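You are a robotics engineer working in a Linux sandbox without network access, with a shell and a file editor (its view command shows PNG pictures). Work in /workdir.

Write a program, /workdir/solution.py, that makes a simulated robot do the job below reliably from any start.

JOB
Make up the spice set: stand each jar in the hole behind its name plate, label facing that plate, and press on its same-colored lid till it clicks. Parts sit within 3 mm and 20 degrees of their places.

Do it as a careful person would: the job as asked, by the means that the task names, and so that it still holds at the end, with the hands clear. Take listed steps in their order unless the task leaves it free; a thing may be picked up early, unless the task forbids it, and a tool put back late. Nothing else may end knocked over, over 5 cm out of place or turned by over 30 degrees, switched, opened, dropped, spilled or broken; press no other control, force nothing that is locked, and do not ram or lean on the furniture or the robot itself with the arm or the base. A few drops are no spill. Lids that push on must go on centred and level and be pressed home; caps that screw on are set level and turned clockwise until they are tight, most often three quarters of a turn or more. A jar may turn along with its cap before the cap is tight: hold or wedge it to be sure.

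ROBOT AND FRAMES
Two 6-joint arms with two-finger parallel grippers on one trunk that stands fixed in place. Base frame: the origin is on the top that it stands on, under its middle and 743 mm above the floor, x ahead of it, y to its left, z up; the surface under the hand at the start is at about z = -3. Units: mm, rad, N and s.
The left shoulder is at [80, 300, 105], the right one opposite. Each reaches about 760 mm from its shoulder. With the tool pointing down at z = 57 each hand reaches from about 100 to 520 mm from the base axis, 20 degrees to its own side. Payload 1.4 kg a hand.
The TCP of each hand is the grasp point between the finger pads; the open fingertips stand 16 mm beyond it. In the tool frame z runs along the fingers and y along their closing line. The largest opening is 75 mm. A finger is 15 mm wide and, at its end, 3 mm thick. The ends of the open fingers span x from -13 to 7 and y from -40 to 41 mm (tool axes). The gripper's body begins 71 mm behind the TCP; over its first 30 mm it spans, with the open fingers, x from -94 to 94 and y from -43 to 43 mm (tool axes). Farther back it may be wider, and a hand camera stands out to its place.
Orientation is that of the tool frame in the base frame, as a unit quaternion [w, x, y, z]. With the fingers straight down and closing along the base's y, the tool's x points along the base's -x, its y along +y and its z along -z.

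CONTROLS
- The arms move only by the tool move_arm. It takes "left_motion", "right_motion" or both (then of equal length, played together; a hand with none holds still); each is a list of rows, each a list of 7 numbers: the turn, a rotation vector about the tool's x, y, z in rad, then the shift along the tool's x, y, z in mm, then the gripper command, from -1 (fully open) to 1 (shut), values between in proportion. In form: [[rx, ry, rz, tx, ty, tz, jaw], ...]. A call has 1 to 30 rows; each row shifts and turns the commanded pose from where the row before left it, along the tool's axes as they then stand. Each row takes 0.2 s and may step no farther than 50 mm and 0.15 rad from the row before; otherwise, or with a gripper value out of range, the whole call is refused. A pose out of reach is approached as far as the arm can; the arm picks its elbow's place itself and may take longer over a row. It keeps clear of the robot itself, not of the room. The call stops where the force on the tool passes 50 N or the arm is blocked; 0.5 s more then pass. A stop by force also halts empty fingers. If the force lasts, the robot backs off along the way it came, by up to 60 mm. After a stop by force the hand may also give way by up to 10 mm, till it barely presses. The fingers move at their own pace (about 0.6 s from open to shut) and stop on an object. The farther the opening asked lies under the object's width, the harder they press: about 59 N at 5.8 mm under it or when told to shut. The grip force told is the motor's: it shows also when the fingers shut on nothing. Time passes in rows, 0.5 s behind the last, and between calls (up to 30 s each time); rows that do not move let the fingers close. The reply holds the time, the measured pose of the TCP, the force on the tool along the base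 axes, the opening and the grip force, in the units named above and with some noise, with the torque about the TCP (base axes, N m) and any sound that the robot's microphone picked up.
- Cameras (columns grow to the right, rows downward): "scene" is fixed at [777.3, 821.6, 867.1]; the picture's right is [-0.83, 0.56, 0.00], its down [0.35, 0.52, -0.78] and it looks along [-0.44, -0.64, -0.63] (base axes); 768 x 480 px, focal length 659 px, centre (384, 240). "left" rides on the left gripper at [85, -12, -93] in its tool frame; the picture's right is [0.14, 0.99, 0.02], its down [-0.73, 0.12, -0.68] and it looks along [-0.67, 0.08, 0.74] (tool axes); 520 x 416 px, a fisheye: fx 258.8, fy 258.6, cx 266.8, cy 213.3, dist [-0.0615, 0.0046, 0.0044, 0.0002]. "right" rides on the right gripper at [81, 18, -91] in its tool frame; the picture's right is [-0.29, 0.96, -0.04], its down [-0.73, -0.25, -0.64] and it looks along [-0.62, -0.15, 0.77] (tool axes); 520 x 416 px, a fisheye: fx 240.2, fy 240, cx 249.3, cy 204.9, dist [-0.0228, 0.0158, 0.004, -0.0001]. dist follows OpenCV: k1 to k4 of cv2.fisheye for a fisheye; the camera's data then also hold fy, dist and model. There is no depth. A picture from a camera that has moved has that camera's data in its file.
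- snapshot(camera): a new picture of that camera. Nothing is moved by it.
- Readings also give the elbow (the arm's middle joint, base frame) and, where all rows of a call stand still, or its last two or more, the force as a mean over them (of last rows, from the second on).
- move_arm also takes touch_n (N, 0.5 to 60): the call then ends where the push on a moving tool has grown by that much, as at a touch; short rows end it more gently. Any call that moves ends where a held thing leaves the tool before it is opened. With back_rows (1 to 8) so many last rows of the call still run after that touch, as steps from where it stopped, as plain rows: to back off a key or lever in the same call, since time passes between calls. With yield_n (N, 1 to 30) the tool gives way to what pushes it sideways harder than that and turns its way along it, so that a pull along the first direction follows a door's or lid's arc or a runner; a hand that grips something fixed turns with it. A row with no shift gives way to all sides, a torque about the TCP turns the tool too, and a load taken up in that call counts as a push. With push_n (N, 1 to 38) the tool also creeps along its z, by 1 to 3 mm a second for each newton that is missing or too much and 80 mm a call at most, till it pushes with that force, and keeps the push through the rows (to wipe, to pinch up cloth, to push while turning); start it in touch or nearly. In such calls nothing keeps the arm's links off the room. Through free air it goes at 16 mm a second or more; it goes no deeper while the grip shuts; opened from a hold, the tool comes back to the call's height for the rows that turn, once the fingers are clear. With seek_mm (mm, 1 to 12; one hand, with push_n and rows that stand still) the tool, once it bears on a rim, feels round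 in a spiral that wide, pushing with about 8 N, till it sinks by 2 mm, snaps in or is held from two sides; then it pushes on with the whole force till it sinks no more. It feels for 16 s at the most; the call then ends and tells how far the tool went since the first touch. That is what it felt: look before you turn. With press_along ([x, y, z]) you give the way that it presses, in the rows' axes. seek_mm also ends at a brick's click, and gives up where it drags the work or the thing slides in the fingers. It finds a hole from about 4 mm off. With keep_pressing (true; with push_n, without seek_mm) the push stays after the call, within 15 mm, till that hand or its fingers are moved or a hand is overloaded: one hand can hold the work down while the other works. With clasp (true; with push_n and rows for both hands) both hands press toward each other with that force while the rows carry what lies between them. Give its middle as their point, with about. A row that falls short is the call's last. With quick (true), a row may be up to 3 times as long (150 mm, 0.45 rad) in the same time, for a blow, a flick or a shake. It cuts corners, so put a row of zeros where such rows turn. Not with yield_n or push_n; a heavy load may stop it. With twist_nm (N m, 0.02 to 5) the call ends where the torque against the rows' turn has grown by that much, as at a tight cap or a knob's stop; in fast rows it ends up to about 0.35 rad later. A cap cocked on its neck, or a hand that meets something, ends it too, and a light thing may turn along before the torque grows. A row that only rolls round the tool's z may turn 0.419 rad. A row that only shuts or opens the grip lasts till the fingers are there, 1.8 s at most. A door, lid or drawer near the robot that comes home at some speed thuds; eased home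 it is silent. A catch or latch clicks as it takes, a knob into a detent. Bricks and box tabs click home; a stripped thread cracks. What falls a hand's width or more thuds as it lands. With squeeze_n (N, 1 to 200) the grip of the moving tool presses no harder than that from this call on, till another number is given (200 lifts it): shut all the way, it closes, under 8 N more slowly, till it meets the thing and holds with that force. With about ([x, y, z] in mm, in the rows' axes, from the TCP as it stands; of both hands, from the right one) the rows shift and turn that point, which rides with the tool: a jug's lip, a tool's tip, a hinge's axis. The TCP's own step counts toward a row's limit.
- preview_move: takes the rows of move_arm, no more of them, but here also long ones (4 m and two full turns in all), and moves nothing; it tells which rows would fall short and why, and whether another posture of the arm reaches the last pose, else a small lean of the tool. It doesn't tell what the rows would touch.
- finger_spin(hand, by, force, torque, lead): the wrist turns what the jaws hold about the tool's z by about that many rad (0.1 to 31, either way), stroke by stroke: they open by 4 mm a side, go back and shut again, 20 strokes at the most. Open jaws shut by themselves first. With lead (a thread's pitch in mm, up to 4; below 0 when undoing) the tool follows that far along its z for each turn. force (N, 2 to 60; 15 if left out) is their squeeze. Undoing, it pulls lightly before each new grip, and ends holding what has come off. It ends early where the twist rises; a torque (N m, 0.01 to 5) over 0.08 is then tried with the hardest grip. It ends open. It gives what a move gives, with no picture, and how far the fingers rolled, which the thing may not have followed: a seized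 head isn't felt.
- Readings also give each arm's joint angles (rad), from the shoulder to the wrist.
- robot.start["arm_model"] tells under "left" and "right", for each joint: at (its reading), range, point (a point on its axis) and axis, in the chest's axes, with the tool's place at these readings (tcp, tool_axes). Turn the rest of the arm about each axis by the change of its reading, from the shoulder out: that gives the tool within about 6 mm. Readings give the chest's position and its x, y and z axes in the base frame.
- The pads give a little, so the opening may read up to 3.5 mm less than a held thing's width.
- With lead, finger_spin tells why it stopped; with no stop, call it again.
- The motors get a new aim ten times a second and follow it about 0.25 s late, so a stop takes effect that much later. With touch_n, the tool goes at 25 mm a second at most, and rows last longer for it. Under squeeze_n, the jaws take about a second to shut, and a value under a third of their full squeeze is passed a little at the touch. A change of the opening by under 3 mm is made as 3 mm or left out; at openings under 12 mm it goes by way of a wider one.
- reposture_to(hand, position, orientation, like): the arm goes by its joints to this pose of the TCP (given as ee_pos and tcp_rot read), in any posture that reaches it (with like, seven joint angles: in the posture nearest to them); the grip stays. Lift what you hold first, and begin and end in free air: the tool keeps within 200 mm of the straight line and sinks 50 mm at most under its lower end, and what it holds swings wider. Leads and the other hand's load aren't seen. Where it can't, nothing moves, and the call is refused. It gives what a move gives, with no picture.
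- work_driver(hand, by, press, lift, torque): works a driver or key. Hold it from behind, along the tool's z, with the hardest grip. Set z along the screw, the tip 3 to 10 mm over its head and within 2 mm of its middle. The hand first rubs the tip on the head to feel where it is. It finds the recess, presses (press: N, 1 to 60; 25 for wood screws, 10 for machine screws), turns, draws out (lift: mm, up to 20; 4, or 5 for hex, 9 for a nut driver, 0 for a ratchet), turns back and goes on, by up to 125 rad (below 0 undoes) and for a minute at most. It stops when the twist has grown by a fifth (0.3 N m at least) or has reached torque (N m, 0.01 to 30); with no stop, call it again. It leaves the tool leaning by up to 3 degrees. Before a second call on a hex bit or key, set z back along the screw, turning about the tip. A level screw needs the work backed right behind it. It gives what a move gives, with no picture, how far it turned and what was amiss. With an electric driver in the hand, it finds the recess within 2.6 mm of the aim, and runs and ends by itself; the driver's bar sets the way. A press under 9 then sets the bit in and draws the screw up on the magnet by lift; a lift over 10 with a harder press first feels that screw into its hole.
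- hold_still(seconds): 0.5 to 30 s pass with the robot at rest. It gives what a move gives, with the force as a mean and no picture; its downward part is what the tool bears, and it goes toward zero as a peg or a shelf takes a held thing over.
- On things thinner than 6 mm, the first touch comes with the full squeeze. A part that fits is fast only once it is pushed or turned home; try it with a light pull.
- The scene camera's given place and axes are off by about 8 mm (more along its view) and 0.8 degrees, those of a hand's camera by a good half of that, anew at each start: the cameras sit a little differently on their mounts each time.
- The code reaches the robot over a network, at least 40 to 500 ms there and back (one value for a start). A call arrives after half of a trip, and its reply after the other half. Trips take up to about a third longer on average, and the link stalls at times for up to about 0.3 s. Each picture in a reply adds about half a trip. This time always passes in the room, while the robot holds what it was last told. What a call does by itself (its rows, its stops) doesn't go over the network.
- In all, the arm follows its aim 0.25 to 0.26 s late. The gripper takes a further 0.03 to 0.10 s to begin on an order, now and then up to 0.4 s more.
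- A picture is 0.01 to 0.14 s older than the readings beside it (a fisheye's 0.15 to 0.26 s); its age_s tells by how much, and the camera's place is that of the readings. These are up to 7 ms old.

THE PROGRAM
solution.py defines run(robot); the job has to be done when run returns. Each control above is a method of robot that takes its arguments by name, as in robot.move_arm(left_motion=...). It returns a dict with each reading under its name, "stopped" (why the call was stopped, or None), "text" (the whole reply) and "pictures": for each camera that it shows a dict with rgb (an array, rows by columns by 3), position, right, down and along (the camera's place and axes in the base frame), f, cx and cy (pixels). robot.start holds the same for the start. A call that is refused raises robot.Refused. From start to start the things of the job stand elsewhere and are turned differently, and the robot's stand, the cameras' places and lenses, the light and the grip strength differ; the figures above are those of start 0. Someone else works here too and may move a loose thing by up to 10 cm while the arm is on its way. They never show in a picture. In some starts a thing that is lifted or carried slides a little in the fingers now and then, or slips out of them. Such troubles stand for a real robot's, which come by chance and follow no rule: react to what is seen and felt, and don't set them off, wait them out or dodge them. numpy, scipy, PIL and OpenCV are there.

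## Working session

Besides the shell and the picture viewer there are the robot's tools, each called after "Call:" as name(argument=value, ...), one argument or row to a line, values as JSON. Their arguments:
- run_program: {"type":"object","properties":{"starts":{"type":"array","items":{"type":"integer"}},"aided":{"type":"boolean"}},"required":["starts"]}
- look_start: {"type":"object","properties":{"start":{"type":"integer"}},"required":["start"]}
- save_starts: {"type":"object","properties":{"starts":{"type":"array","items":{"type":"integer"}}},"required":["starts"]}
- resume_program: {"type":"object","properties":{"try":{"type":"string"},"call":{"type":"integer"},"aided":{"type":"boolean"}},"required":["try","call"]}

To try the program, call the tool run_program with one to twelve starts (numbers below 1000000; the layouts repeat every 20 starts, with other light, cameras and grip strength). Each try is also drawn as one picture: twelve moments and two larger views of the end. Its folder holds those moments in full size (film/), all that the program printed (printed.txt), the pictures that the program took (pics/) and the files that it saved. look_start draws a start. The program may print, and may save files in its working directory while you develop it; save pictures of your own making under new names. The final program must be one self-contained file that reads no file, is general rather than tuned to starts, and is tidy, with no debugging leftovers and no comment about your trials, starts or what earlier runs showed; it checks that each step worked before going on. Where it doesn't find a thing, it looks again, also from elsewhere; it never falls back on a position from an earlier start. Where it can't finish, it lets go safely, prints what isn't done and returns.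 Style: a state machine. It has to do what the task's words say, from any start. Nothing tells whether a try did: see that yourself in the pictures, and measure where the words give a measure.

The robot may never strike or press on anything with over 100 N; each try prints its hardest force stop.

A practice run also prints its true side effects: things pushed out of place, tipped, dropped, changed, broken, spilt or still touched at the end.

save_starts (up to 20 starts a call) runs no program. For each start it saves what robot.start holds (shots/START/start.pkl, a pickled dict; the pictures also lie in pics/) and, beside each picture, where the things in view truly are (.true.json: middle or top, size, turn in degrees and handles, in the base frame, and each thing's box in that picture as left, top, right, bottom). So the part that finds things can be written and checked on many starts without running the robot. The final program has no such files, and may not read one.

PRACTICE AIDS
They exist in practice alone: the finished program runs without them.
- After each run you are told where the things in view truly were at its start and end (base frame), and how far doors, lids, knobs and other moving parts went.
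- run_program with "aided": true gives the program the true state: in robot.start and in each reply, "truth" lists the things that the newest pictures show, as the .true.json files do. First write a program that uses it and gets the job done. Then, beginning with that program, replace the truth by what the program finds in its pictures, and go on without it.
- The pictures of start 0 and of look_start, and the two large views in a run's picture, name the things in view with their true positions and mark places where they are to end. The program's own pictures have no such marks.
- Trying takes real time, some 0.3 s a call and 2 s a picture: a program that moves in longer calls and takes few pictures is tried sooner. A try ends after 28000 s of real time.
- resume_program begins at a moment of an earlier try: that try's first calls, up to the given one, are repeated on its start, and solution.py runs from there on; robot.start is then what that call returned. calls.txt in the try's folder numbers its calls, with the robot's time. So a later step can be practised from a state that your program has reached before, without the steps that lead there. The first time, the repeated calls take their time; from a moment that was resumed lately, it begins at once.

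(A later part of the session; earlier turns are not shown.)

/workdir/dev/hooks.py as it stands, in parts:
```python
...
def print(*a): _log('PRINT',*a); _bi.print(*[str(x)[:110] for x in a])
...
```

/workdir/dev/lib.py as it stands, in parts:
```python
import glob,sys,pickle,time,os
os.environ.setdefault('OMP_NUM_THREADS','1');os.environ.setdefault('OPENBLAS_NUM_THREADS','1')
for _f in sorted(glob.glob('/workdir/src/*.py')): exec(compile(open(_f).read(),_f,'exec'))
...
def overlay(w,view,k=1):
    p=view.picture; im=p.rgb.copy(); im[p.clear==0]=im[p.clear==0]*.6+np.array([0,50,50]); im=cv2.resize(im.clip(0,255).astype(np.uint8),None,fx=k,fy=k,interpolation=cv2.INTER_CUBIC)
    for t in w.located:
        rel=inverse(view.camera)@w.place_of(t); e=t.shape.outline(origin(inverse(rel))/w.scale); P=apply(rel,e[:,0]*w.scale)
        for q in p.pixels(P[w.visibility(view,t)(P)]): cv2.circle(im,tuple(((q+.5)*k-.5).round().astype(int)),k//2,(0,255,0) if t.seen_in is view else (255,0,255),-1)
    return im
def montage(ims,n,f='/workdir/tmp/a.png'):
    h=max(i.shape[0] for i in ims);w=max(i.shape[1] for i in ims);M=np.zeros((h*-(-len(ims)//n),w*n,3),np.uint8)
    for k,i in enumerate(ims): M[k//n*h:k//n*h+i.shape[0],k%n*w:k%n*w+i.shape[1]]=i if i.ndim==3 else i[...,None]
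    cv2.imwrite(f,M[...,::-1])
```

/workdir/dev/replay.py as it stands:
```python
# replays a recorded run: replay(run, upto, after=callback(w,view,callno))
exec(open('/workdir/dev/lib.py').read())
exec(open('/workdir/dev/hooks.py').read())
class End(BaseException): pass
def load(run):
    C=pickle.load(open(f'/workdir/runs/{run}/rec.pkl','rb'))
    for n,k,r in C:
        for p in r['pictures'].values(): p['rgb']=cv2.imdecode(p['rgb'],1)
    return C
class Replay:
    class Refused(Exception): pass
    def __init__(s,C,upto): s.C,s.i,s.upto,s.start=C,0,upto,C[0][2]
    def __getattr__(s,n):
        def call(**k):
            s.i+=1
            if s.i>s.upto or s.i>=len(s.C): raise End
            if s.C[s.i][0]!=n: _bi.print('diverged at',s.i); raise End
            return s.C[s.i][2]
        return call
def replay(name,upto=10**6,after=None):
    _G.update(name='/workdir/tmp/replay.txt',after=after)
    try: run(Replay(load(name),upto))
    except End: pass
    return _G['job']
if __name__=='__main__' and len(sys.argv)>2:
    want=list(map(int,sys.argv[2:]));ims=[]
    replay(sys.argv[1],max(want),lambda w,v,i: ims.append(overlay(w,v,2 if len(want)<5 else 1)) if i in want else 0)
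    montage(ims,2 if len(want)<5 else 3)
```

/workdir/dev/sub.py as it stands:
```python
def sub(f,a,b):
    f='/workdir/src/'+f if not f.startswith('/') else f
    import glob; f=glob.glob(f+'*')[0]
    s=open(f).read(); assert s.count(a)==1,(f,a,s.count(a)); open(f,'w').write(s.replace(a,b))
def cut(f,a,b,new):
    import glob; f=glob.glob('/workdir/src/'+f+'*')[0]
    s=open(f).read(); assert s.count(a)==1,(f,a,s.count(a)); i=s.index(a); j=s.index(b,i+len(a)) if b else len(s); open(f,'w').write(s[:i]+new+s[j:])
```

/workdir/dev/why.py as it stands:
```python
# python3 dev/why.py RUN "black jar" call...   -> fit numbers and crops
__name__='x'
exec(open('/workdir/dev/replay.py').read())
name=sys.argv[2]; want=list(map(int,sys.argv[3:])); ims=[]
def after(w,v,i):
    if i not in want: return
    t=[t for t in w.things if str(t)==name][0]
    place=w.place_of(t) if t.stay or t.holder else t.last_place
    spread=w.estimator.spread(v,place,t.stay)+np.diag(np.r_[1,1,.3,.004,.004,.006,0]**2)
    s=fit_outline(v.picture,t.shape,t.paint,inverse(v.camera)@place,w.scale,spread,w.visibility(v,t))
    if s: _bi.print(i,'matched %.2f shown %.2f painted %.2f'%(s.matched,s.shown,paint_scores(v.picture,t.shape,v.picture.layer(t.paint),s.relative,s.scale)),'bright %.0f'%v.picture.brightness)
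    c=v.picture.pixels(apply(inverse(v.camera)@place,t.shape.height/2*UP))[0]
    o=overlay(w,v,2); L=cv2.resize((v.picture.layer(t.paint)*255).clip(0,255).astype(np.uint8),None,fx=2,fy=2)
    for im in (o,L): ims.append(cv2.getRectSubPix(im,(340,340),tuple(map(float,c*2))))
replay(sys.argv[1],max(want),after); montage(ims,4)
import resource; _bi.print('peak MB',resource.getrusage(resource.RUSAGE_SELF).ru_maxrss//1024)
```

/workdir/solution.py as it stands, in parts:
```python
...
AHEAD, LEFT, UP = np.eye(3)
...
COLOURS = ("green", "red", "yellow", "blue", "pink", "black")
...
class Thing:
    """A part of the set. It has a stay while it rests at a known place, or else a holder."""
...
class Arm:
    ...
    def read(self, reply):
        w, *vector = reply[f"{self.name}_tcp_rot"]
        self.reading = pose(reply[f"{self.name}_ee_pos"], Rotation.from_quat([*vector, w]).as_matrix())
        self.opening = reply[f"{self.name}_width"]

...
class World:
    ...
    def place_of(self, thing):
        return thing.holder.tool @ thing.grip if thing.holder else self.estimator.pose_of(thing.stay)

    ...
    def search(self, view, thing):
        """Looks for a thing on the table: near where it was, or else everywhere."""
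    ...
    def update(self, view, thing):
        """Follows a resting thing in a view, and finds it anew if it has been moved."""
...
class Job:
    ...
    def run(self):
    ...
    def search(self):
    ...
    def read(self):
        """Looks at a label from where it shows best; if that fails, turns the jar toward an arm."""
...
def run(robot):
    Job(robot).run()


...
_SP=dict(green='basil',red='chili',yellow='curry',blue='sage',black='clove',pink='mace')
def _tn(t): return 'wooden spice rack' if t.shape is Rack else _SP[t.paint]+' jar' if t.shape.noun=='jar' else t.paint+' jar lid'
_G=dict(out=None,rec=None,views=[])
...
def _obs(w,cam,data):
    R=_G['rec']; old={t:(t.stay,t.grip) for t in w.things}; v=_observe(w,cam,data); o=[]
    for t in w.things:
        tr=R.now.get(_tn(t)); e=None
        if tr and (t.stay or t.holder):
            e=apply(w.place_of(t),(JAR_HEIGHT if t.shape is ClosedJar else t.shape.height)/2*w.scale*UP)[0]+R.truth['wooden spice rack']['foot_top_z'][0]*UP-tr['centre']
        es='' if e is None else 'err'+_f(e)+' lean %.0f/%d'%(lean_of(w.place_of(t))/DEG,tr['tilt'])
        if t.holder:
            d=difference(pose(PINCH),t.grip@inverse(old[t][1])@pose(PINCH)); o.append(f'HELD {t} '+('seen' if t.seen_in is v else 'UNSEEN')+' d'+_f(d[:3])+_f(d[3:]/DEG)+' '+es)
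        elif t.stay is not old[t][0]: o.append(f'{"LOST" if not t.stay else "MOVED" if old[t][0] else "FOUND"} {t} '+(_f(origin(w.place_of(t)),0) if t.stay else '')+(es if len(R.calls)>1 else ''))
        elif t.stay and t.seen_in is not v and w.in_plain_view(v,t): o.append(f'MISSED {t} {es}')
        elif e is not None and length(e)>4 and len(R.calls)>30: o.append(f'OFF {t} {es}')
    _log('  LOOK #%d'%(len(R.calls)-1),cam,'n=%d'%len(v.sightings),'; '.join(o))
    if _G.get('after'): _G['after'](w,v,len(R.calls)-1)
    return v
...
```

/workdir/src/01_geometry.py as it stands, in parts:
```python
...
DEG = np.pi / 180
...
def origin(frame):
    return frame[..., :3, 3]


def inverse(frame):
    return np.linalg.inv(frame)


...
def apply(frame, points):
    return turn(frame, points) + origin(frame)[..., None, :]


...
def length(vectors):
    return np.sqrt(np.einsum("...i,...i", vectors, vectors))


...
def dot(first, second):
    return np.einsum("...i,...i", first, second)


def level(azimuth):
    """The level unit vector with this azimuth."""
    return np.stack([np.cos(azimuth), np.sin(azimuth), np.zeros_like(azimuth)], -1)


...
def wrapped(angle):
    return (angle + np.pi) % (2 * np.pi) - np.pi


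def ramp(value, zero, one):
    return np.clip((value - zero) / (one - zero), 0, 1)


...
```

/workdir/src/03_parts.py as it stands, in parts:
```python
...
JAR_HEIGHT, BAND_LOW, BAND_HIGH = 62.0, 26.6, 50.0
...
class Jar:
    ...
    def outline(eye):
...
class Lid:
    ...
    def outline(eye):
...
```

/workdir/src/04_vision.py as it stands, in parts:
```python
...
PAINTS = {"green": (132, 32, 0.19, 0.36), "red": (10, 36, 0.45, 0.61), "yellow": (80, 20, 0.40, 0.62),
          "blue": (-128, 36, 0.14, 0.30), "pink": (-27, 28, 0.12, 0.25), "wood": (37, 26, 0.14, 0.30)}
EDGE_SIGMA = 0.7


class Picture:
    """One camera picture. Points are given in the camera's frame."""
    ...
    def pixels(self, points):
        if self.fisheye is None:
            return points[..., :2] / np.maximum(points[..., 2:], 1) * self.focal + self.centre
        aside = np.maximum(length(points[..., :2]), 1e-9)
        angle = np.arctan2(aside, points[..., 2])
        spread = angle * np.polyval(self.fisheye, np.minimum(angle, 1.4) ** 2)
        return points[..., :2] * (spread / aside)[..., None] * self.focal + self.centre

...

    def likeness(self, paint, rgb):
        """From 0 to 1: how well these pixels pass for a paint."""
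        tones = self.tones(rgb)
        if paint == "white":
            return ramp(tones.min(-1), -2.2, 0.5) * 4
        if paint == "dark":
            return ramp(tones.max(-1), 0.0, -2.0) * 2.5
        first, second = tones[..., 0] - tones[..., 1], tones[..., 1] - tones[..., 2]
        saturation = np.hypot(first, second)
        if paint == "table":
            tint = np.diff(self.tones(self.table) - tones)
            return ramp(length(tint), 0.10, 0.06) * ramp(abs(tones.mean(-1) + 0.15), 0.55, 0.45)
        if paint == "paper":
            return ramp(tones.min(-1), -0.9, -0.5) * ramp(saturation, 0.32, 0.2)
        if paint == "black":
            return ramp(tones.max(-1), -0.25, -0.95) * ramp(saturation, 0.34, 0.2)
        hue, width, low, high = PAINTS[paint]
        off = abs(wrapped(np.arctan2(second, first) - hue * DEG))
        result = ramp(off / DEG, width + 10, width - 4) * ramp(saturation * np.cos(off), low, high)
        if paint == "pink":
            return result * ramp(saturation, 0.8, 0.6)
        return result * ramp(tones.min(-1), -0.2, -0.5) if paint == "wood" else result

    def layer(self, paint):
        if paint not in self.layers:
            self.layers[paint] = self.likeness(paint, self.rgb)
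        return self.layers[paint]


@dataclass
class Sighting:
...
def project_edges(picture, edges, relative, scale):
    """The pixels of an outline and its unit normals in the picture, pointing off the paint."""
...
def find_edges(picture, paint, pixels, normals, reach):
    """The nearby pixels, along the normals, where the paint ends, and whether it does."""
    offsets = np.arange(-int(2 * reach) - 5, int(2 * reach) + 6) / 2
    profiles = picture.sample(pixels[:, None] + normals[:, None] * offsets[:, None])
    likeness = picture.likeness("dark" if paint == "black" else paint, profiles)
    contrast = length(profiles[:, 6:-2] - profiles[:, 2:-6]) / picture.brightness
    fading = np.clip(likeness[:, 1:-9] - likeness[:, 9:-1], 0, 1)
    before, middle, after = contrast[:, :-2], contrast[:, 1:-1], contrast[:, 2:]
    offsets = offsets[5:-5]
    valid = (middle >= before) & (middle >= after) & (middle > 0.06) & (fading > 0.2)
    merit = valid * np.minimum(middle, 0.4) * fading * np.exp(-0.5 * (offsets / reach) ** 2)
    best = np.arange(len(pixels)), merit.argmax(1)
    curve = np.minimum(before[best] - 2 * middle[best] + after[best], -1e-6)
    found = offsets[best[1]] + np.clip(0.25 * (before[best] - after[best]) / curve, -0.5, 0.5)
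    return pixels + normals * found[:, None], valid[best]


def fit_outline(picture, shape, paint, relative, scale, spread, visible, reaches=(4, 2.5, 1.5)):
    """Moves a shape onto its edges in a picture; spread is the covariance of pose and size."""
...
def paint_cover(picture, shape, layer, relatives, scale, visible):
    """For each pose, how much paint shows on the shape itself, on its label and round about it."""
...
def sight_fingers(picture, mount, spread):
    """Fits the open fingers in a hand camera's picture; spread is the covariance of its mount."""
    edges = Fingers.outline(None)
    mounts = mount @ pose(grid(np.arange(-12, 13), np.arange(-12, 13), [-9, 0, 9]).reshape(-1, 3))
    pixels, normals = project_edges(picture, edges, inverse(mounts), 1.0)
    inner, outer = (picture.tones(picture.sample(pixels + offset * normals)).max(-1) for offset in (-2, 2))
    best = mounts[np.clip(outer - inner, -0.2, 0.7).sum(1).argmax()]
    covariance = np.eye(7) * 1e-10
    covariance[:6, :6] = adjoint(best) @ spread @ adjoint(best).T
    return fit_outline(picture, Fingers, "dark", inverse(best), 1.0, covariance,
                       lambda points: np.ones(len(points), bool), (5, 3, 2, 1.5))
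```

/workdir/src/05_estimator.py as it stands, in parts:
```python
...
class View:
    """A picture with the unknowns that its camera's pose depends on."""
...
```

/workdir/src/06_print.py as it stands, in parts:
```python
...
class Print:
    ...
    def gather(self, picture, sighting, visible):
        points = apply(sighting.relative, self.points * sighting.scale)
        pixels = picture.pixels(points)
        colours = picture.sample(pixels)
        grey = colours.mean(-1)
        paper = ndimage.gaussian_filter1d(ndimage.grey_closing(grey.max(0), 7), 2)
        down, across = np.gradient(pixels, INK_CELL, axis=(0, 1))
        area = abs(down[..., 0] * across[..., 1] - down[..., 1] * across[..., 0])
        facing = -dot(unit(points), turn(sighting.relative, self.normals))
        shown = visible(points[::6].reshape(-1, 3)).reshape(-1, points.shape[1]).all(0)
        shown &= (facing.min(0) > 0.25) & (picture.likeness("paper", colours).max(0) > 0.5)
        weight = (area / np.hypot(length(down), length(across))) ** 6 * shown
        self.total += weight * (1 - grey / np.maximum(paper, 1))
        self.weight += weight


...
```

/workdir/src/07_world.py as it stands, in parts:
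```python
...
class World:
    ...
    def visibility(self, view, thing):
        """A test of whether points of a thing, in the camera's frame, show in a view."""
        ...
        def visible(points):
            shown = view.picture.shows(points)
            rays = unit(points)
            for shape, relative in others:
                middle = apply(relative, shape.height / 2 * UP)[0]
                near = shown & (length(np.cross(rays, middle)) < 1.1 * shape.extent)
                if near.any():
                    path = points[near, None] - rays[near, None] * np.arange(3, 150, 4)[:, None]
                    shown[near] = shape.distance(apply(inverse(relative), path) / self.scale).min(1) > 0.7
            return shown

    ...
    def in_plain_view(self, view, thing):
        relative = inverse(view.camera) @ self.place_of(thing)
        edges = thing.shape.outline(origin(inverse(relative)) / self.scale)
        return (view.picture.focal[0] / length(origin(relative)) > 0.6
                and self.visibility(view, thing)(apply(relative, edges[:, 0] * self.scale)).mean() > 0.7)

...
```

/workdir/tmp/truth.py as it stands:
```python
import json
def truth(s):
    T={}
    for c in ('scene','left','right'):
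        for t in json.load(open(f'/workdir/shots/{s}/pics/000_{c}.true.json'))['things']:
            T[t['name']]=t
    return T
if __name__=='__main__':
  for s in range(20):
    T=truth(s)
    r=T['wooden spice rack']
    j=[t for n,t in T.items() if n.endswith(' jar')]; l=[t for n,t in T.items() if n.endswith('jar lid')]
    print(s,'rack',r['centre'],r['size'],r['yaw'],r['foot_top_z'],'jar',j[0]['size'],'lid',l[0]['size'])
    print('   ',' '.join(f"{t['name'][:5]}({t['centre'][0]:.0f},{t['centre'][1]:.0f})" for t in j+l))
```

```bash
cd /workdir && ls runs/012_start9; dmesg 2>/dev/null | tail -5; cat /sys/fs/cgroup/memory.events 2>/dev/null; grep -E "MISSED red jar|LOST red" runs/012_start6/out.txt | cut -c1-100 | head -14; cat >> dev/why.py <<'EOF'
import resource; _bi.print('peak MB',resource.getrusage(resource.RUSAGE_SELF).ru_maxrss//1024)
EOF
```

```text
calls.txt
film
film.png
out.txt
pics
printed.txt
solution.py
  LOOK #109 left n=6 MISSED red jar err[0.1 1.5 0.3] lean 0/0
  LOOK #110 left n=6 MISSED red jar err[0.1 1.5 0.3] lean 0/0
  LOOK #116 left n=6 MISSED red jar err[0.2 1.7 0.4] lean 0/0
  LOOK #117 left n=6 MISSED red jar err[0.2 1.7 0.4] lean 0/0
  LOOK #125 left n=6 MISSED red jar err[0.2 1.1 0.4] lean 0/0
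  LOOK #126 left n=6 MISSED red jar err[0.2 1.1 0.4] lean 0/0
  LOOK #132 left n=8 MISSED red jar err[-0.6 2.0 0.4] lean 0/0
  LOOK #135 left n=5 MISSED red jar err[-0.6 2.0 0.4] lean 0/0
  LOOK #136 left n=5 LOST red jar 
  LOOK #143 left n=8 MISSED red jar err[0.0 1.6 0.5] lean 0/0; MOVED pink lid [379 -383 -0]err[-61.3
  LOOK #165 left n=7 MISSED red jar err[-0.3 1.3 0.5] lean 0/0; OFF pink lid err[-61.5 -60.0 0.2] le
  LOOK #166 left n=7 MISSED red jar err[-0.3 1.3 0.5] lean 0/0; OFF pink lid err[-61.5 -59.9 0.2] le
  LOOK #193 left n=8 MISSED red jar err[-0.2 1.1 0.5] lean 0/0; FOUND yellow jar [447 -43 0]err[17.4
```

```bash
cd /workdir && time python3 dev/why.py 012_start6 "red jar" 109 125 132 143 165 193
```

```text
109 matched 0.52 shown 1.00 painted 0.52 bright 169
125 matched 0.49 shown 1.00 painted 0.58 bright 170
132 matched 0.52 shown 1.00 painted 0.58 bright 168
143 matched 0.51 shown 1.00 painted 0.54 bright 185
165 matched 0.48 shown 1.00 painted 0.61 bright 176
193 matched 0.52 shown 1.00 painted 0.71 bright 161
peak MB 571
real	0m48.433s
user	0m47.799s
sys	0m0.532s
```

View /workdir/tmp/a.png

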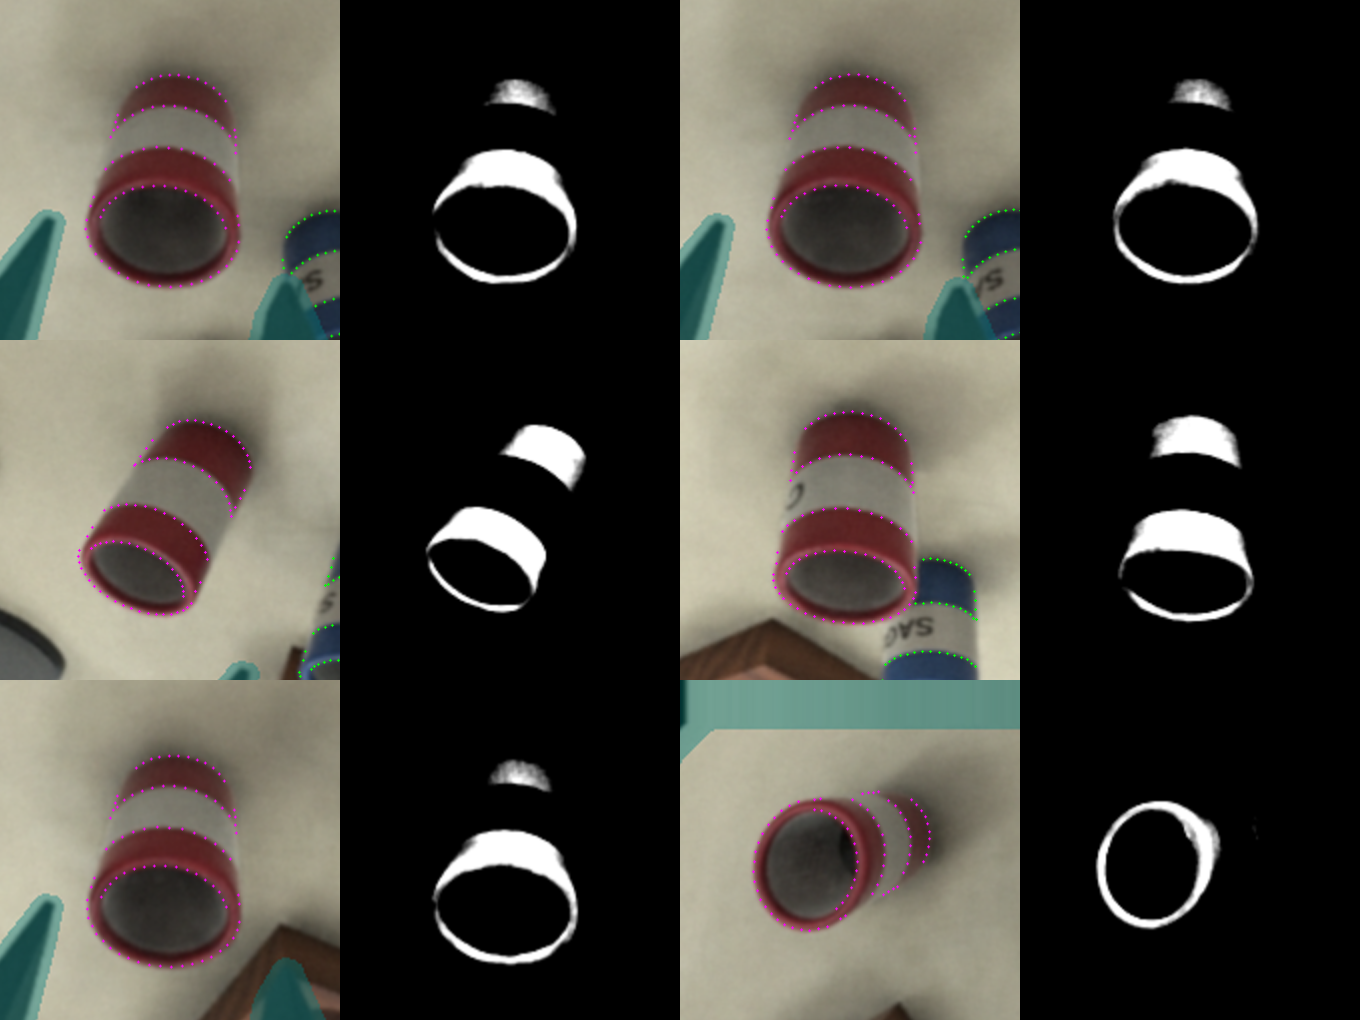

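```bash
cd /workdir && mkdir -p data && cat > dev/mkdata.py <<'EOF'
# python3 dev/mkdata.py RUN : replays a run with its own solution.py and saves each view with true places
import sys,os,pickle
os.environ['OMP_NUM_THREADS']=os.environ['OPENBLAS_NUM_THREADS']='1'
run_name=sys.argv[1]
exec(open(f'/workdir/runs/{run_name}/solution.py').read())
src=open('/workdir/dev/replay.py').read(); exec(src[src.index('class End'):src.index("if __name__")])
D=[]
def after(w,v,i):
    R=_G['rec']; n,k,c=R.calls[-1]; cam=k.get('camera') or ('scene','left','right')[len(D)]
    z=R.truth['wooden spice rack']['foot_top_z'][0]; p=v.picture
    T={}
    for t in [w.rack,*w.jars,*[Thing(Lid,c_) for c_ in COLOURS]]:
        tr=R.now.get(_tn(t))
        if tr: T[str(t)]=(np.array(tr['centre'])-z*UP,tr['tilt'])
    D.append(dict(run=run_name,call=i,cam=cam,data=c['pictures'][cam],camera=v.camera,clear=np.packbits(p.clear),balance=p.balance,brightness=p.brightness,table=p.table,scale=w.scale,truth=T,
      things=[(t.shape.__name__,t.paint,w.place_of(t) if t.stay or t.holder else None,t.holder and t.holder.name) for t in w.things]))
_G.update(name=f'/workdir/tmp/replay_{run_name}.txt',after=after)
try: run(Replay(load(run_name),10**6))
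except End: pass
pickle.dump(D,open(f'/workdir/data/{run_name}.pkl','wb')); _bi.print(run_name,len(D))
EOF
for s in 1 2 3 4 5 6 7 8 10; do echo 012_start$s; done | xargs -P2 -n1 python3 dev/mkdata.py | grep 012_; python3 - <<'EOF'
import re,glob,numpy as np
for f in sorted(glob.glob('/workdir/runs/012*/out.txt')):
    for l in open(f):
        m=re.search(r'HELD (\w+ \w+) seen d\[(.*?)\]\[(.*?)\] err\[(.*?)\] lean (\d+)/(\d+)',l)
        if m:
            d,r,e=[np.array(m[k].split(),float) for k in (2,3,4)]
            if abs(d).max()>2.5 or abs(r).max()>3.5 or abs(e).max()>2.6 or int(m[6])>2: print(f[14:26],l.strip()[:120])
EOF
```

```text
012_start1 52
012_start2 64
012_start3 54
012_start4 61
012_start5 58
012_start7 54
012_start6 125
012_start8 56
012_start10 57
012_start7/o LOOK #82 right n=4 HELD blue jar seen d[2.8 0.5 18.0][-1.2 -1.1 0.2] err[1.1 -0.4 0.5] lean 1/2
```

```bash
cd /workdir && grep -B12 -A12 "LOOK #82 " runs/012_start7/out.txt | cut -c1-140; grep -h -m2 -E "(OFF|MOVED|LOST|FOUND) (blue|black|pink) lid.*err\[-?[0-9]{2,}" runs/012_start{5,6,8,10}/out.txt | grep -oE "LOOK #[0-9]+ [a-z]+|(OFF|MOVED|FOUND) (blue|black|pink) lid[^;]*" | tr '\n' ' '
```

```text
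    #73 r 22 rows t165 [229.1 84.1 81.1] F [-1 0 0] w 75.0 
    #74 r 2 rows t166 [229.1 83.7 79.5] F [-0 -1 -0] w 59.1 
  LOOK #75 right n=9 
    #76 r 3 rows t168 [227.0 86.2 77.8] F [-1 -0 0] w 59.1 
    #77 r 3 rows t170 [226.4 85.1 73.5] F [0 -1 -0] w 59.1 
STATE grip #77 t170 
    #78 r 5 rows t172 [226.0 85.7 46.6] F [0 -1 0] w 59.1 
    #79 r 2 rows t173 [226.7 85.9 44.6] F [1 1 0] w 39.6 
    #80 r 6 rows t175 [226.8 85.4 70.0] F [0 -1 -1] w 39.6 
STATE carry #80 t175 
    #81 r 24 rows t181 [180.1 -104.6 91.0] F [-0 0 0] w 39.6 
STATE align #81 t181 
  LOOK #82 right n=4 HELD blue jar seen d[2.8 0.5 18.0][-1.2 -1.1 0.2] err[1.1 -0.4 0.5] lean 1/2
    #83 r 3 rows t183 [180.2 -104.2 93.1] F [-0 -0 -2] w 39.6 
    #84 r 3 rows t184 [180.8 -103.4 95.1] F [-1 -1 -2] w 39.6 
  MISS align blue jar [-0.3 0.6 21.9] lean 0.2
STATE lower #84 t184 
    #85 r 5 rows t186 [181.0 -104.2 84.2] F [0 1 -0] w 39.6 
    #86 r 5 rows t188 [181.1 -103.3 74.3] F [-0 -0 4] w 39.6 
  MISS lower blue jar [0.4 0.9 1.1] lean 0.2
STATE release #86 t188 
    #87 r 2 rows t189 [182.3 -101.8 73.1] F [0 1 1] w 58.4 
    #88 r 7 rows t192 [181.6 -101.7 107.4] F [-0 -0 -1] w 58.4 
  LOOK #89 right n=5 
STATE choose #89 t192 
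LOOK #4 left FOUND blue lid [443 -573 0]err[228.6 -192.9 0.0] lean 0/0 LOOK #30 left OFF blue lid err[228.6 -189.7 0.1] lean 0/0 LOOK #32 left MOVED black lid [91 -187 0]err[-115.8 17.6 0.2] lean 0/0 LOOK #35 right OFF black lid err[-115.8 17.5 0.2] lean 0/0 LOOK #6 left FOUND blue lid [542 -451 0]err[282.4 -155.6 0.1] lean 0/0 LOOK #31 left OFF blue lid err[283.2 -156.3 0.1] lean 0/0 
```

```bash
cd /workdir && cat > dev/bench.py <<'EOF'
exec(open('/workdir/dev/lib.py').read())
class FakeEst:
    def __init__(s,scale): s.scale=scale
    def pose_of(s,stay): return stay[0]
    def spread(s,view,place,stay=None): return np.diag(np.r_[.8,.8,.4,.003,.003,.003,.001]**2)
def views(pat='*'):
    for f in sorted(glob.glob(f'/workdir/data/{pat}.pkl')):
        for d in pickle.load(open(f,'rb')):
            p=Picture({**d['data'],'rgb':cv2.imdecode(d['data']['rgb'],1)}); p.clear=np.unpackbits(d['clear']).reshape(p.clear.shape); p.balance,p.brightness,p.table=d['balance'],d['brightness'],d['table']
            v=View(p,None,None); v.camera=v.steady=d['camera']; w=World.__new__(World); w.estimator=FakeEst(d['scale']); T=[]
            for sh,paint,place,holder in d['things']:
                t=Thing(globals()[sh],paint); t.stay=None if place is None else (place,None); t.inhand=holder; T.append(t)
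                tr=d['truth'].get(str(t)); t.true=None if tr is None else tr[0]-(JAR_HEIGHT if t.shape is ClosedJar else t.shape.height)/2*d['scale']*UP
                t.ok=tr is not None and place is not None and length(origin(place)-t.true)<4.5
            w.rack,w.jars,w.lids=T[0],T[1:7],T[7:]; w.arms={}
            yield d,w,v
def crop(w,v,place,t,n=170,k=1):
    c=v.picture.pixels(apply(inverse(v.camera)@place,t.shape.height/2*UP))[0]
    return cv2.getRectSubPix(overlay(w,v,k),(n*k,n*k),tuple(map(float,c*k)))
if __name__=='__main__':
    from collections import defaultdict
    S=defaultdict(list); bad=[]
    for d,w,v in views(*sys.argv[1:2]):
        for t in w.things[1:]:
            if not t.ok or t.inhand not in (None,d['cam']) or not (t.inhand or w.in_plain_view(v,t)): continue
            place=t.stay[0]; vis=w.visibility(v,t)
            s=fit_outline(v.picture,t.shape,t.paint,inverse(v.camera)@place,w.scale,w.estimator.spread(v,place)+np.diag(np.r_[1,1,.3,.004,.004,.006,0]**2),vis)
            m=pn=0
            if s: b,l,h=paint_cover(v.picture,t.shape,v.picture.layer(t.paint),s.relative,s.scale,vis); m,pn=s.matched,b-l
            S[t.shape.__name__,'held' if t.inhand else 'rack' if place[2,3]>6 else 'table',t.paint].append((m,pn))
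            if m<.58 or pn<.28: bad.append((min(m-.55,pn-.25),f"{d['run'][4:]} #{d['call']} {t} {m:.2f} {pn:.2f}",crop(w,v,place,t,220)))
    for k in sorted({k[:2] for k in S}):
        print(*k,' | '.join('%s %d m%.2f/%.2f p%.2f/%.2f'%(c[:3],len(a),a[:,0].min(),np.median(a[:,0]),a[:,1].min(),np.median(a[:,1])) for c in COLOURS for a in [np.array(S[k+(c,)])] if len(a)).replace('0.','.'))
    bad.sort(key=lambda b:b[0]); print(len(bad),'; '.join(b[1] for b in bad[:18]))
    if bad: montage([b[2] for b in bad[:18]],6)
EOF
time python3 dev/bench.py
```

```text
ClosedJar rack gre 43 m.80/.86 p.76/.94 | red 52 m.64/.84 p.65/.90 | yel 22 m.54/.86 p.71/.84 | blu 19 m.74/.86 p.87/.96 | pin 33 m.79/.88 p.82/.98 | bla 30 m.71/.86 p.42/.72
Jar held gre 9 m.74/.81 p.77/.84 | red 10 m.66/.76 p.66/.76 | yel 10 m.67/.78 p.74/.90 | blu 9 m.76/.81 p.79/.88 | pin 11 m.73/.84 p.88/.91 | bla 9 m.68/.85 p.61/.67
Jar rack gre 32 m.71/.86 p.64/.93 | red 62 m.59/.87 p.65/.90 | yel 57 m.55/.90 p.59/.91 | blu 67 m.56/.85 p.81/.93 | pin 71 m.63/.86 p.60/.94 | bla 95 m.57/.79 p.16/.46
Jar table gre 119 m.63/.87 p.59/.94 | red 81 m.42/.75 p.48/.85 | yel 72 m.57/.84 p.64/.92 | blu 102 m.48/.85 p.33/.91 | pin 64 m.72/.86 p.78/.97 | bla 101 m.52/.85 p.31/.85
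Lid held gre 9 m.80/.90 p.77/.84 | red 9 m.67/.76 p.61/.74 | yel 10 m.09/.74 p.66/.77 | blu 8 m.79/.86 p.72/.92 | pin 10 m.79/.86 p.81/.91 | bla 10 m.52/.78 p.73/.83
Lid table gre 89 m.57/.93 p.63/.93 | red 87 m.30/.91 p.39/.87 | yel 153 m.35/.74 p.53/.93 | blu 62 m.62/.95 p.90/.98 | pin 127 m.00/.79 p.00/.97 | bla 111 m.56/.95 p.56/.76
70 start6 #99 pink lid 0.00 0.00; start2 #205 yellow lid 0.09 0.82; start2 #204 yellow lid 0.21 0.80; start10 #78 red lid 0.30 0.51; start3 #54 yellow lid 0.35 0.53; start6 #135 red jar 0.42 0.48; start7 #152 red lid 0.45 0.49; start6 #110 red jar 0.45 0.49; start6 #132 black jar 0.78 0.16; start6 #298 yellow lid 0.47 0.63; start6 #87 blue jar 0.48 0.33; start6 #165 red jar 0.48 0.62; start10 #159 yellow lid 0.48 0.69; start10 #160 yellow lid 0.48 0.68; start6 #109 red jar 0.49 0.52; start6 #125 red jar 0.49 0.59; start1 #0 blue jar 0.50 0.83; start2 #29 yellow lid 0.50 0.83
real	0m37.507s
user	0m36.883s
sys	0m0.492s
```

View /workdir/tmp/a.png

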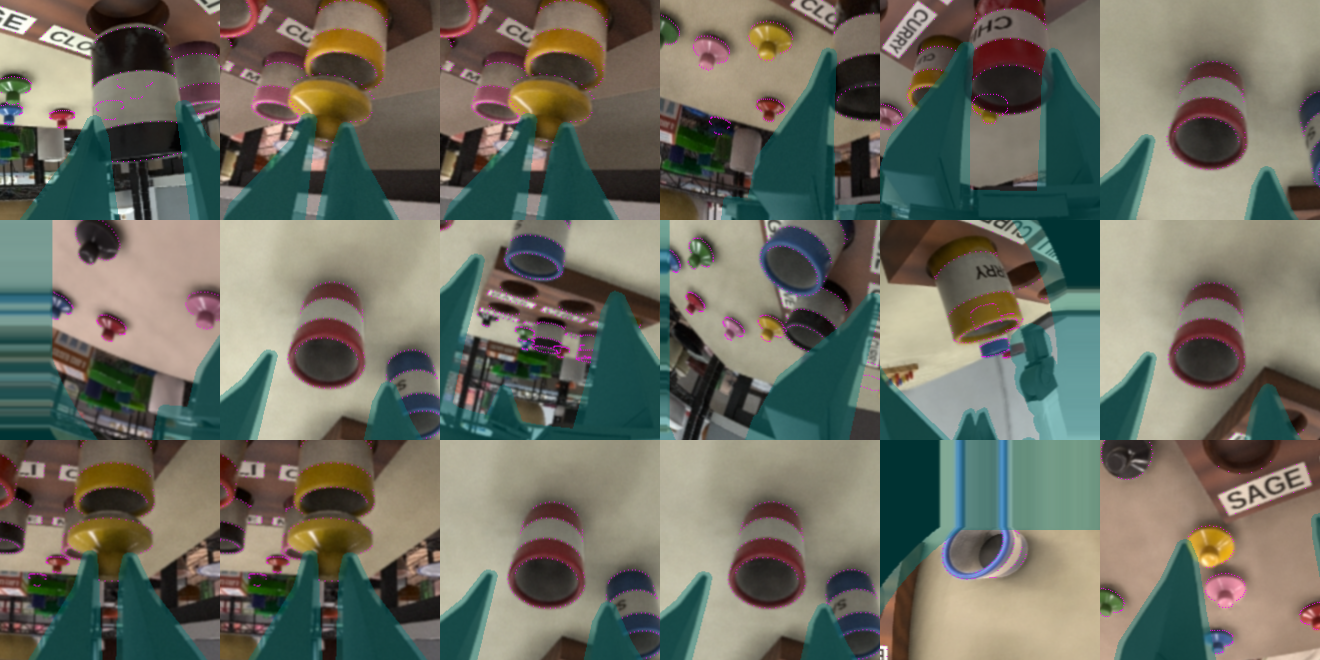

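```bash
cd /workdir && python3 - <<'EOF'
exec(open('dev/sub.py').read())
sub('07','''                    path = points[near, None] - rays[near, None] * np.arange(3, 150, 4)[:, None]
''','''                    depths = dot(rays[near], middle)[:, None] + np.arange(-shape.extent, shape.extent, 3)
                    path = rays[near, None] * np.clip(depths, 0, length(points[near])[:, None] - 3)[..., None]
''')
cut('04','    def likeness(self','    def layer(self','''    def likeness(self, paint, rgb):
        """From 0 to 1: how well these pixels pass for a paint."""
        tones = self.tones(rgb)
        first, second = tones[..., 0] - tones[..., 1], tones[..., 1] - tones[..., 2]
        saturation = np.hypot(first, second)
        if paint == "table":
            tint = np.diff(self.tones(self.table) - tones)
            return ramp(length(tint), 0.10, 0.06) * ramp(abs(tones.mean(-1) + 0.15), 0.55, 0.45)
        if paint == "white":
            return ramp(tones.min(-1), -0.9, -0.5) * ramp(saturation, 0.32, 0.2)
        if paint == "black":
            return ramp(tones.max(-1), -0.25, -0.95) * ramp(saturation, 0.34, 0.2)
        hue, width, low, high = PAINTS[paint]
        off = abs(wrapped(np.arctan2(second, first) - hue * DEG))
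        result = ramp(off / DEG, width + 10, width - 4) * ramp(saturation * np.cos(off), low, high)
        if paint == "pink":
            return result * ramp(saturation, 0.8, 0.6)
        return result * ramp(tones.min(-1), -0.2, -0.5) if paint == "wood" else result

    def strength(self, paint, rgb):
        """A measure of a paint without thresholds, which falls where the paint ends."""
        tones = self.tones(rgb)
        if paint == "white":
            return ramp(tones.min(-1), -2.2, 0.5) * 4
        if paint == "black":
            return ramp(tones.max(-1), 0.0, -2.0) * 2.5
        hue, _, _, high = PAINTS[paint]
        return -np.diff(tones) @ level(hue * DEG)[:2] / (KK * high)

''')
sub('04','EDGE_SIGMA = 0.7\n','EDGE_SIGMA = 0.7\nimport os; KK=float(os.environ.get("KK",1))\n')
sub('04','''    likeness = picture.likeness("dark" if paint == "black" else paint, profiles)
''','''    strength = picture.strength(paint, profiles)
''')
sub('04','np.clip(likeness[:, 1:-9] - likeness[:, 9:-1], 0, 1)','np.clip(strength[:, 1:-9] - strength[:, 9:-1], 0, 1)')
sub('04','Fingers, "dark"','Fingers, "black"')
sub('06','picture.likeness("paper", colours)','picture.likeness("white", colours)')
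EOF
KK=1 python3 dev/bench.py > tmp/b1.txt & sleep 1; KK=.6 python3 dev/bench.py > tmp/b2.txt; wait; cut -c1-420 tmp/b1.txt tmp/b2.txt
```

```text
ClosedJar rack gre 43 m.84/.93 p.76/.94 | red 52 m.86/.93 p.65/.90 | yel 22 m.85/.93 p.71/.84 | blu 19 m.91/.95 p.87/.96 | pin 33 m.81/.90 p.82/.98 | bla 30 m.71/.86 p.42/.72
Jar held gre 9 m.81/.90 p.76/.83 | red 10 m.80/.91 p.64/.76 | yel 10 m.73/.85 p.75/.89 | blu 9 m.85/.90 p.79/.87 | pin 11 m.77/.87 p.86/.91 | bla 9 m.68/.85 p.61/.67
Jar rack gre 32 m.75/.90 p.67/.93 | red 62 m.76/.91 p.64/.90 | yel 57 m.66/.90 p.63/.91 | blu 67 m.67/.93 p.75/.93 | pin 72 m.68/.88 p.60/.94 | bla 96 m.57/.78 p.16/.46
Jar table gre 119 m.74/.90 p.60/.94 | red 81 m.75/.91 p.48/.86 | yel 72 m.68/.89 p.59/.92 | blu 101 m.79/.92 p.72/.91 | pin 64 m.78/.90 p.78/.97 | bla 101 m.53/.85 p.31/.85
Lid held gre 9 m.87/.94 p.77/.84 | red 9 m.81/.97 p.60/.74 | yel 10 m.29/.98 p.67/.76 | blu 8 m.81/.92 p.73/.92 | pin 10 m.80/.90 p.81/.91 | bla 10 m.52/.78 p.73/.83
Lid table gre 88 m.69/.94 p.63/.93 | red 85 m.62/.95 p.39/.87 | yel 152 m.57/.79 p.63/.93 | blu 62 m.78/.96 p.90/.98 | pin 123 m.26/.83 p.63/.97 | bla 110 m.56/.95 p.56/.76
26 start8 #30 pink lid 0.26 0.99; start2 #205 yellow lid 0.29 0.82; start2 #204 yellow lid 0.32 0.82; start6 #132 black jar 0.78 0.16; start1 #229 black lid 0.52 0.86; start7 #190 black jar 0.72 0.22; start8 #86 black jar 0.53 0.70; start8 #87 black jar 0.53 0.71; start6 #172 black jar 0.91 0.24; start7 #142 black jar 0.79 0.24; start7 #183 black jar 0.73 0.24; start6 #136 black jar 0.93 0.24; start1 #166 black jar 0
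ClosedJar rack gre 43 m.88/.93 p.76/.94 | red 52 m.87/.93 p.65/.90 | yel 22 m.87/.93 p.71/.84 | blu 19 m.91/.96 p.87/.96 | pin 33 m.81/.91 p.82/.98 | bla 30 m.71/.86 p.42/.72
Jar held gre 9 m.85/.89 p.76/.80 | red 10 m.80/.91 p.64/.76 | yel 10 m.75/.82 p.75/.90 | blu 9 m.86/.92 p.79/.88 | pin 11 m.80/.88 p.85/.91 | bla 9 m.68/.85 p.61/.67
Jar rack gre 32 m.78/.90 p.67/.93 | red 62 m.75/.91 p.64/.90 | yel 57 m.71/.90 p.63/.91 | blu 67 m.70/.94 p.74/.94 | pin 72 m.64/.89 p.60/.94 | bla 96 m.57/.78 p.16/.46
Jar table gre 119 m.74/.91 p.60/.94 | red 81 m.76/.93 p.48/.86 | yel 72 m.73/.90 p.59/.92 | blu 101 m.79/.94 p.72/.91 | pin 64 m.78/.91 p.78/.97 | bla 101 m.53/.85 p.31/.85
Lid held gre 9 m.87/.94 p.77/.84 | red 9 m.82/.97 p.60/.74 | yel 10 m.35/1.00 p.67/.76 | blu 8 m.81/.93 p.73/.92 | pin 10 m.77/.89 p.81/.91 | bla 10 m.52/.78 p.73/.83
Lid table gre 88 m.66/.94 p.63/.93 | red 85 m.67/.97 p.39/.88 | yel 152 m.57/.79 p.63/.93 | blu 62 m.78/.96 p.90/.98 | pin 123 m.53/.83 p.63/.97 | bla 110 m.56/.95 p.56/.76
25 start2 #204 yellow lid 0.35 0.83; start2 #205 yellow lid 0.35 0.82; start6 #132 black jar 0.78 0.16; start1 #229 black lid 0.52 0.86; start7 #190 black jar 0.72 0.22; start8 #30 pink lid 0.53 0.96; start8 #86 black jar 0.53 0.70; start8 #87 black jar 0.53 0.71; start6 #172 black jar 0.91 0.24; start7 #142 black jar 0.79 0.24; start7 #183 black jar 0.73 0.24; start6 #136 black jar 0.93 0.24; start1 #166 black jar 0
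```

```bash
cd /workdir && python3 - <<'EOF'
exec(open('dev/sub.py').read())
sub('04','import os; KK=float(os.environ.get("KK",1))\n','')
sub('04','(KK * high)','(0.7 * high)')
EOF
cat > dev/edges.py <<'EOF'
# python3 dev/edges.py "run:call:thing" ... : shows the found edge points
__name__='x'
exec(open('/workdir/dev/bench.py').read())
ims=[]
for a in sys.argv[1:]:
    r,c,n=a.split(':')
    for d,w,v in views(r):
        if d['call']!=int(c): continue
        t=[t for t in w.things if str(t)==n][0]; rel=inverse(v.camera)@t.stay[0]; p=v.picture
        e=t.shape.outline(origin(inverse(rel))/w.scale); e=e[w.visibility(v,t)(apply(rel,e[:,0]*w.scale))]
        px,nn=project_edges(p,e,rel,w.scale); q,ok=find_edges(p,t.paint,px,nn,4)
        c0=px.mean(0).round().astype(int); h=int(abs(px-c0).max())+14; k=330/(2*h)
        im=cv2.resize(cv2.getRectSubPix(p.rgb.clip(0,255).astype(np.uint8),(2*h,2*h),(c0[0]-.5,c0[1]-.5)),(330,330),interpolation=cv2.INTER_CUBIC); im=(255*(im/255)**.75).astype(np.uint8)
        f=lambda x:tuple(((x-c0+h+.5)*k).astype(int))
        for a_,b_,o in zip(px,q,ok):
            cv2.circle(im,f(a_),1,(255,0,255),-1)
            if o: cv2.circle(im,f(b_),1,(0,255,0),-1)
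        ims.append(im)
montage(ims,4)
EOF
python3 dev/edges.py "012_start2:204:yellow lid" "012_start10:159:yellow lid" "012_start1:229:black lid" "012_start8:30:pink lid" "012_start8:86:black jar" "012_start7:190:black jar" "012_start6:172:black jar" "012_start2:29:yellow lid"
```

```text
(no output)
```

View /workdir/tmp/a.png

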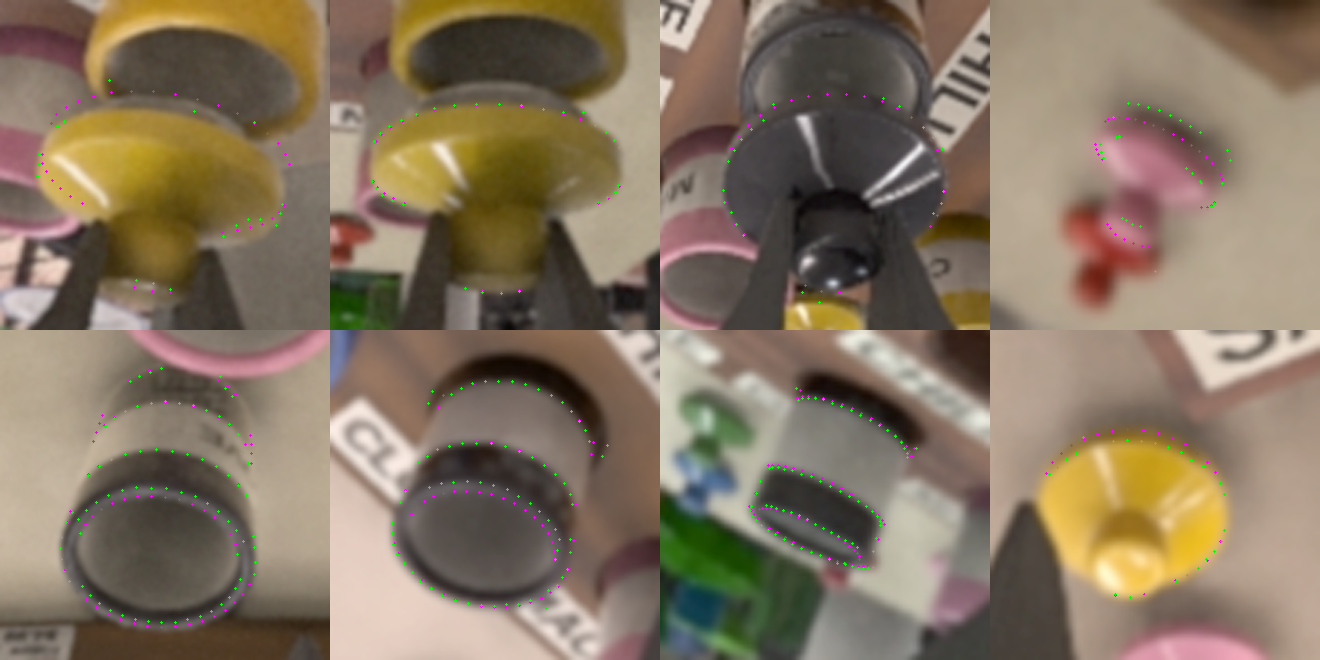

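```bash
cd /workdir && python3 - <<'EOF'
import pickle
C=pickle.load(open('runs/012_start1/rec.pkl','rb'))
print(C[168][2]['text'][:1200])
EOF
grep -l preview runs/*/solution.py | head -3; grep -h -i -m3 -A3 "preview\|fall short\|would" runs/00[1-5]*/out.txt runs/00[1-5]*/printed.txt 2>/dev/null | cut -c1-300 | head -12
```

```text
time: 313.4
left_ee_pos: [261.4, 316.6, 162.5]
left_tcp_rot: [0.121, -0.047, 0.992, 0.002]
left_ft_force: [0.7, -0.6, 0.4]
left_ft_torque: [0.01, 0.0, 0.0]
left_width: 34.0
left_gripper_force: 0.0
left_joint angles: [-0.089, -0.309, 0.0, 1.922, 1.286, 1.566, 0.007]
left_elbow: [0.0, 294.9, 357.0]
right_ee_pos: [154.4, -271.7, 139.7]
right_tcp_rot: [0.062, 0.402, 0.9, 0.157]
right_ft_force: [0.4, -0.6, 0.7]
right_ft_torque: [0.03, 0.01, 0.02]
right_width: 75.0
right_gripper_force: 0.0
right_joint angles: [-0.473, -0.733, 0.0, 2.271, 1.492, 1.25, 0.386]
right_elbow: [-79.0, -229.2, 300.9]
right hand out of reach, approached as far as the arm can: row 9 (row 9: the arm would meet the robot's body; short by 23.0 mm and 0.105 rad)
right joints allow a turn about the tool's z of: [0.349, -2.094]
chest position: [0.1, 0.0, 105.0]
chest axes: [[1.0, 0.0, 0.0], [0.0, 1.0, 0.0], [0.0, 0.0, 1.0]]
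runs/002_start0/solution.py
{'stopped': None, 'text': "left hand would fall short: row 2 (row 2: the arm can't take that pose from this posture; short by 69.0 mm and 0.0 rad; no clear posture reaches the last pose from here; it does with the tool turned by [0.349, -0.349, 0.157] rad about the base axes)", 'left hand would fall
left t28.1 to [350.  90. 150.] err [ -8.3 124.  -18.8] [-0.11 -0.23 12.74] F [1.0, -1.0, 0.0] w 74.9 None []
right t29.3 to [ 380. -250.  170.] err [  4.  -11.5 -15.8] [ 0.07  0.47 -2.55] F [0.8, -0.6, -0.6] w 74.9 None []
right t30.6 to [ 380. -150.  170.] err [  3.5 -77.8 -12.3] [  0.37  -0.5  -15.99] F [-0.9, -0.8, -0.3] w 74.9 None []
```

Call:
run_program(
  starts=[9],
  aided=true,
)

```text
start 9: the program ran to its end; ended at 77 s after 520 calls; force stops 0; side effects: none; picture: runs/013_start9/film.png
truly, at the start (base frame, mm): wooden spice rack middle [176.0, -41.0, 6.0], turned -89.0 degrees; basil jar middle [329.0, 183.0, 21.0], turned 65.0 degrees; chili jar middle [154.0, 213.0, 21.0], turned -52.0 degrees; curry jar middle [417.0, 231.0, 21.0], turned -2.0 degrees; sage jar middle [369.0, 5.0, 21.0], turned -114.0 degrees; clove jar middle [477.0, 102.0, 21.0], turned -60.0 degrees; mace jar middle [240.0, 141.0, 21.0], turned -66.0 degrees; green jar lid middle [194.0, -274.0, 5.0], turned 118.0 degrees; red jar lid middle [539.0, -294.0, 5.0], turned 108.0 degrees; yellow jar lid middle [481.0, -90.0, 5.0], turned 46.0 degrees; blue jar lid middle [344.0, -290.0, 5.0], turned 112.0 degrees; black jar lid middle [432.0, -216.0, 5.0], turned 110.0 degrees; pink jar lid middle [534.0, -183.0, 5.0], turned 112.0 degrees; white bulb middle [280.0, 520.0, 19.0], turned 87.0 degrees; yellow peg light middle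 [233.0, 485.0, 14.0], turned 87.0 degrees; yellow peg light middle [235.0, 523.0, 14.0], turned 87.0 degrees
truly, at the end (base frame, mm): wooden spice rack middle [176.0, -41.0, 6.0], turned -89.0 degrees; basil jar middle [329.0, 183.0, 21.0], turned 65.0 degrees; chili jar middle [154.0, 213.0, 21.0], turned -52.0 degrees; curry jar middle [417.0, 231.0, 21.0], turned -2.0 degrees; sage jar middle [369.0, 5.0, 21.0], turned -114.0 degrees; clove jar middle [477.0, 102.0, 21.0], turned -60.0 degrees; mace jar middle [240.0, 141.0, 21.0], turned -66.0 degrees; green jar lid middle [194.0, -274.0, 5.0], turned 118.0 degrees; red jar lid middle [539.0, -294.0, 5.0], turned 108.0 degrees; yellow jar lid middle [481.0, -90.0, 5.0], turned 46.0 degrees; blue jar lid middle [344.0, -290.0, 5.0], turned 112.0 degrees; black jar lid middle [432.0, -216.0, 5.0], turned 110.0 degrees; pink jar lid middle [534.0, -183.0, 5.0], turned 112.0 degrees; white bulb middle [280.0, 520.0, 19.0], turned 87.0 degrees; yellow peg light middle [233.0, 485.0, 14.0], turned 87.0 degrees; yellow peg light middle [235.0, 523.0, 14.0], turned 87.0 degrees
MemTotal:        4079324 kB 2 [-1, -1, -1]
```

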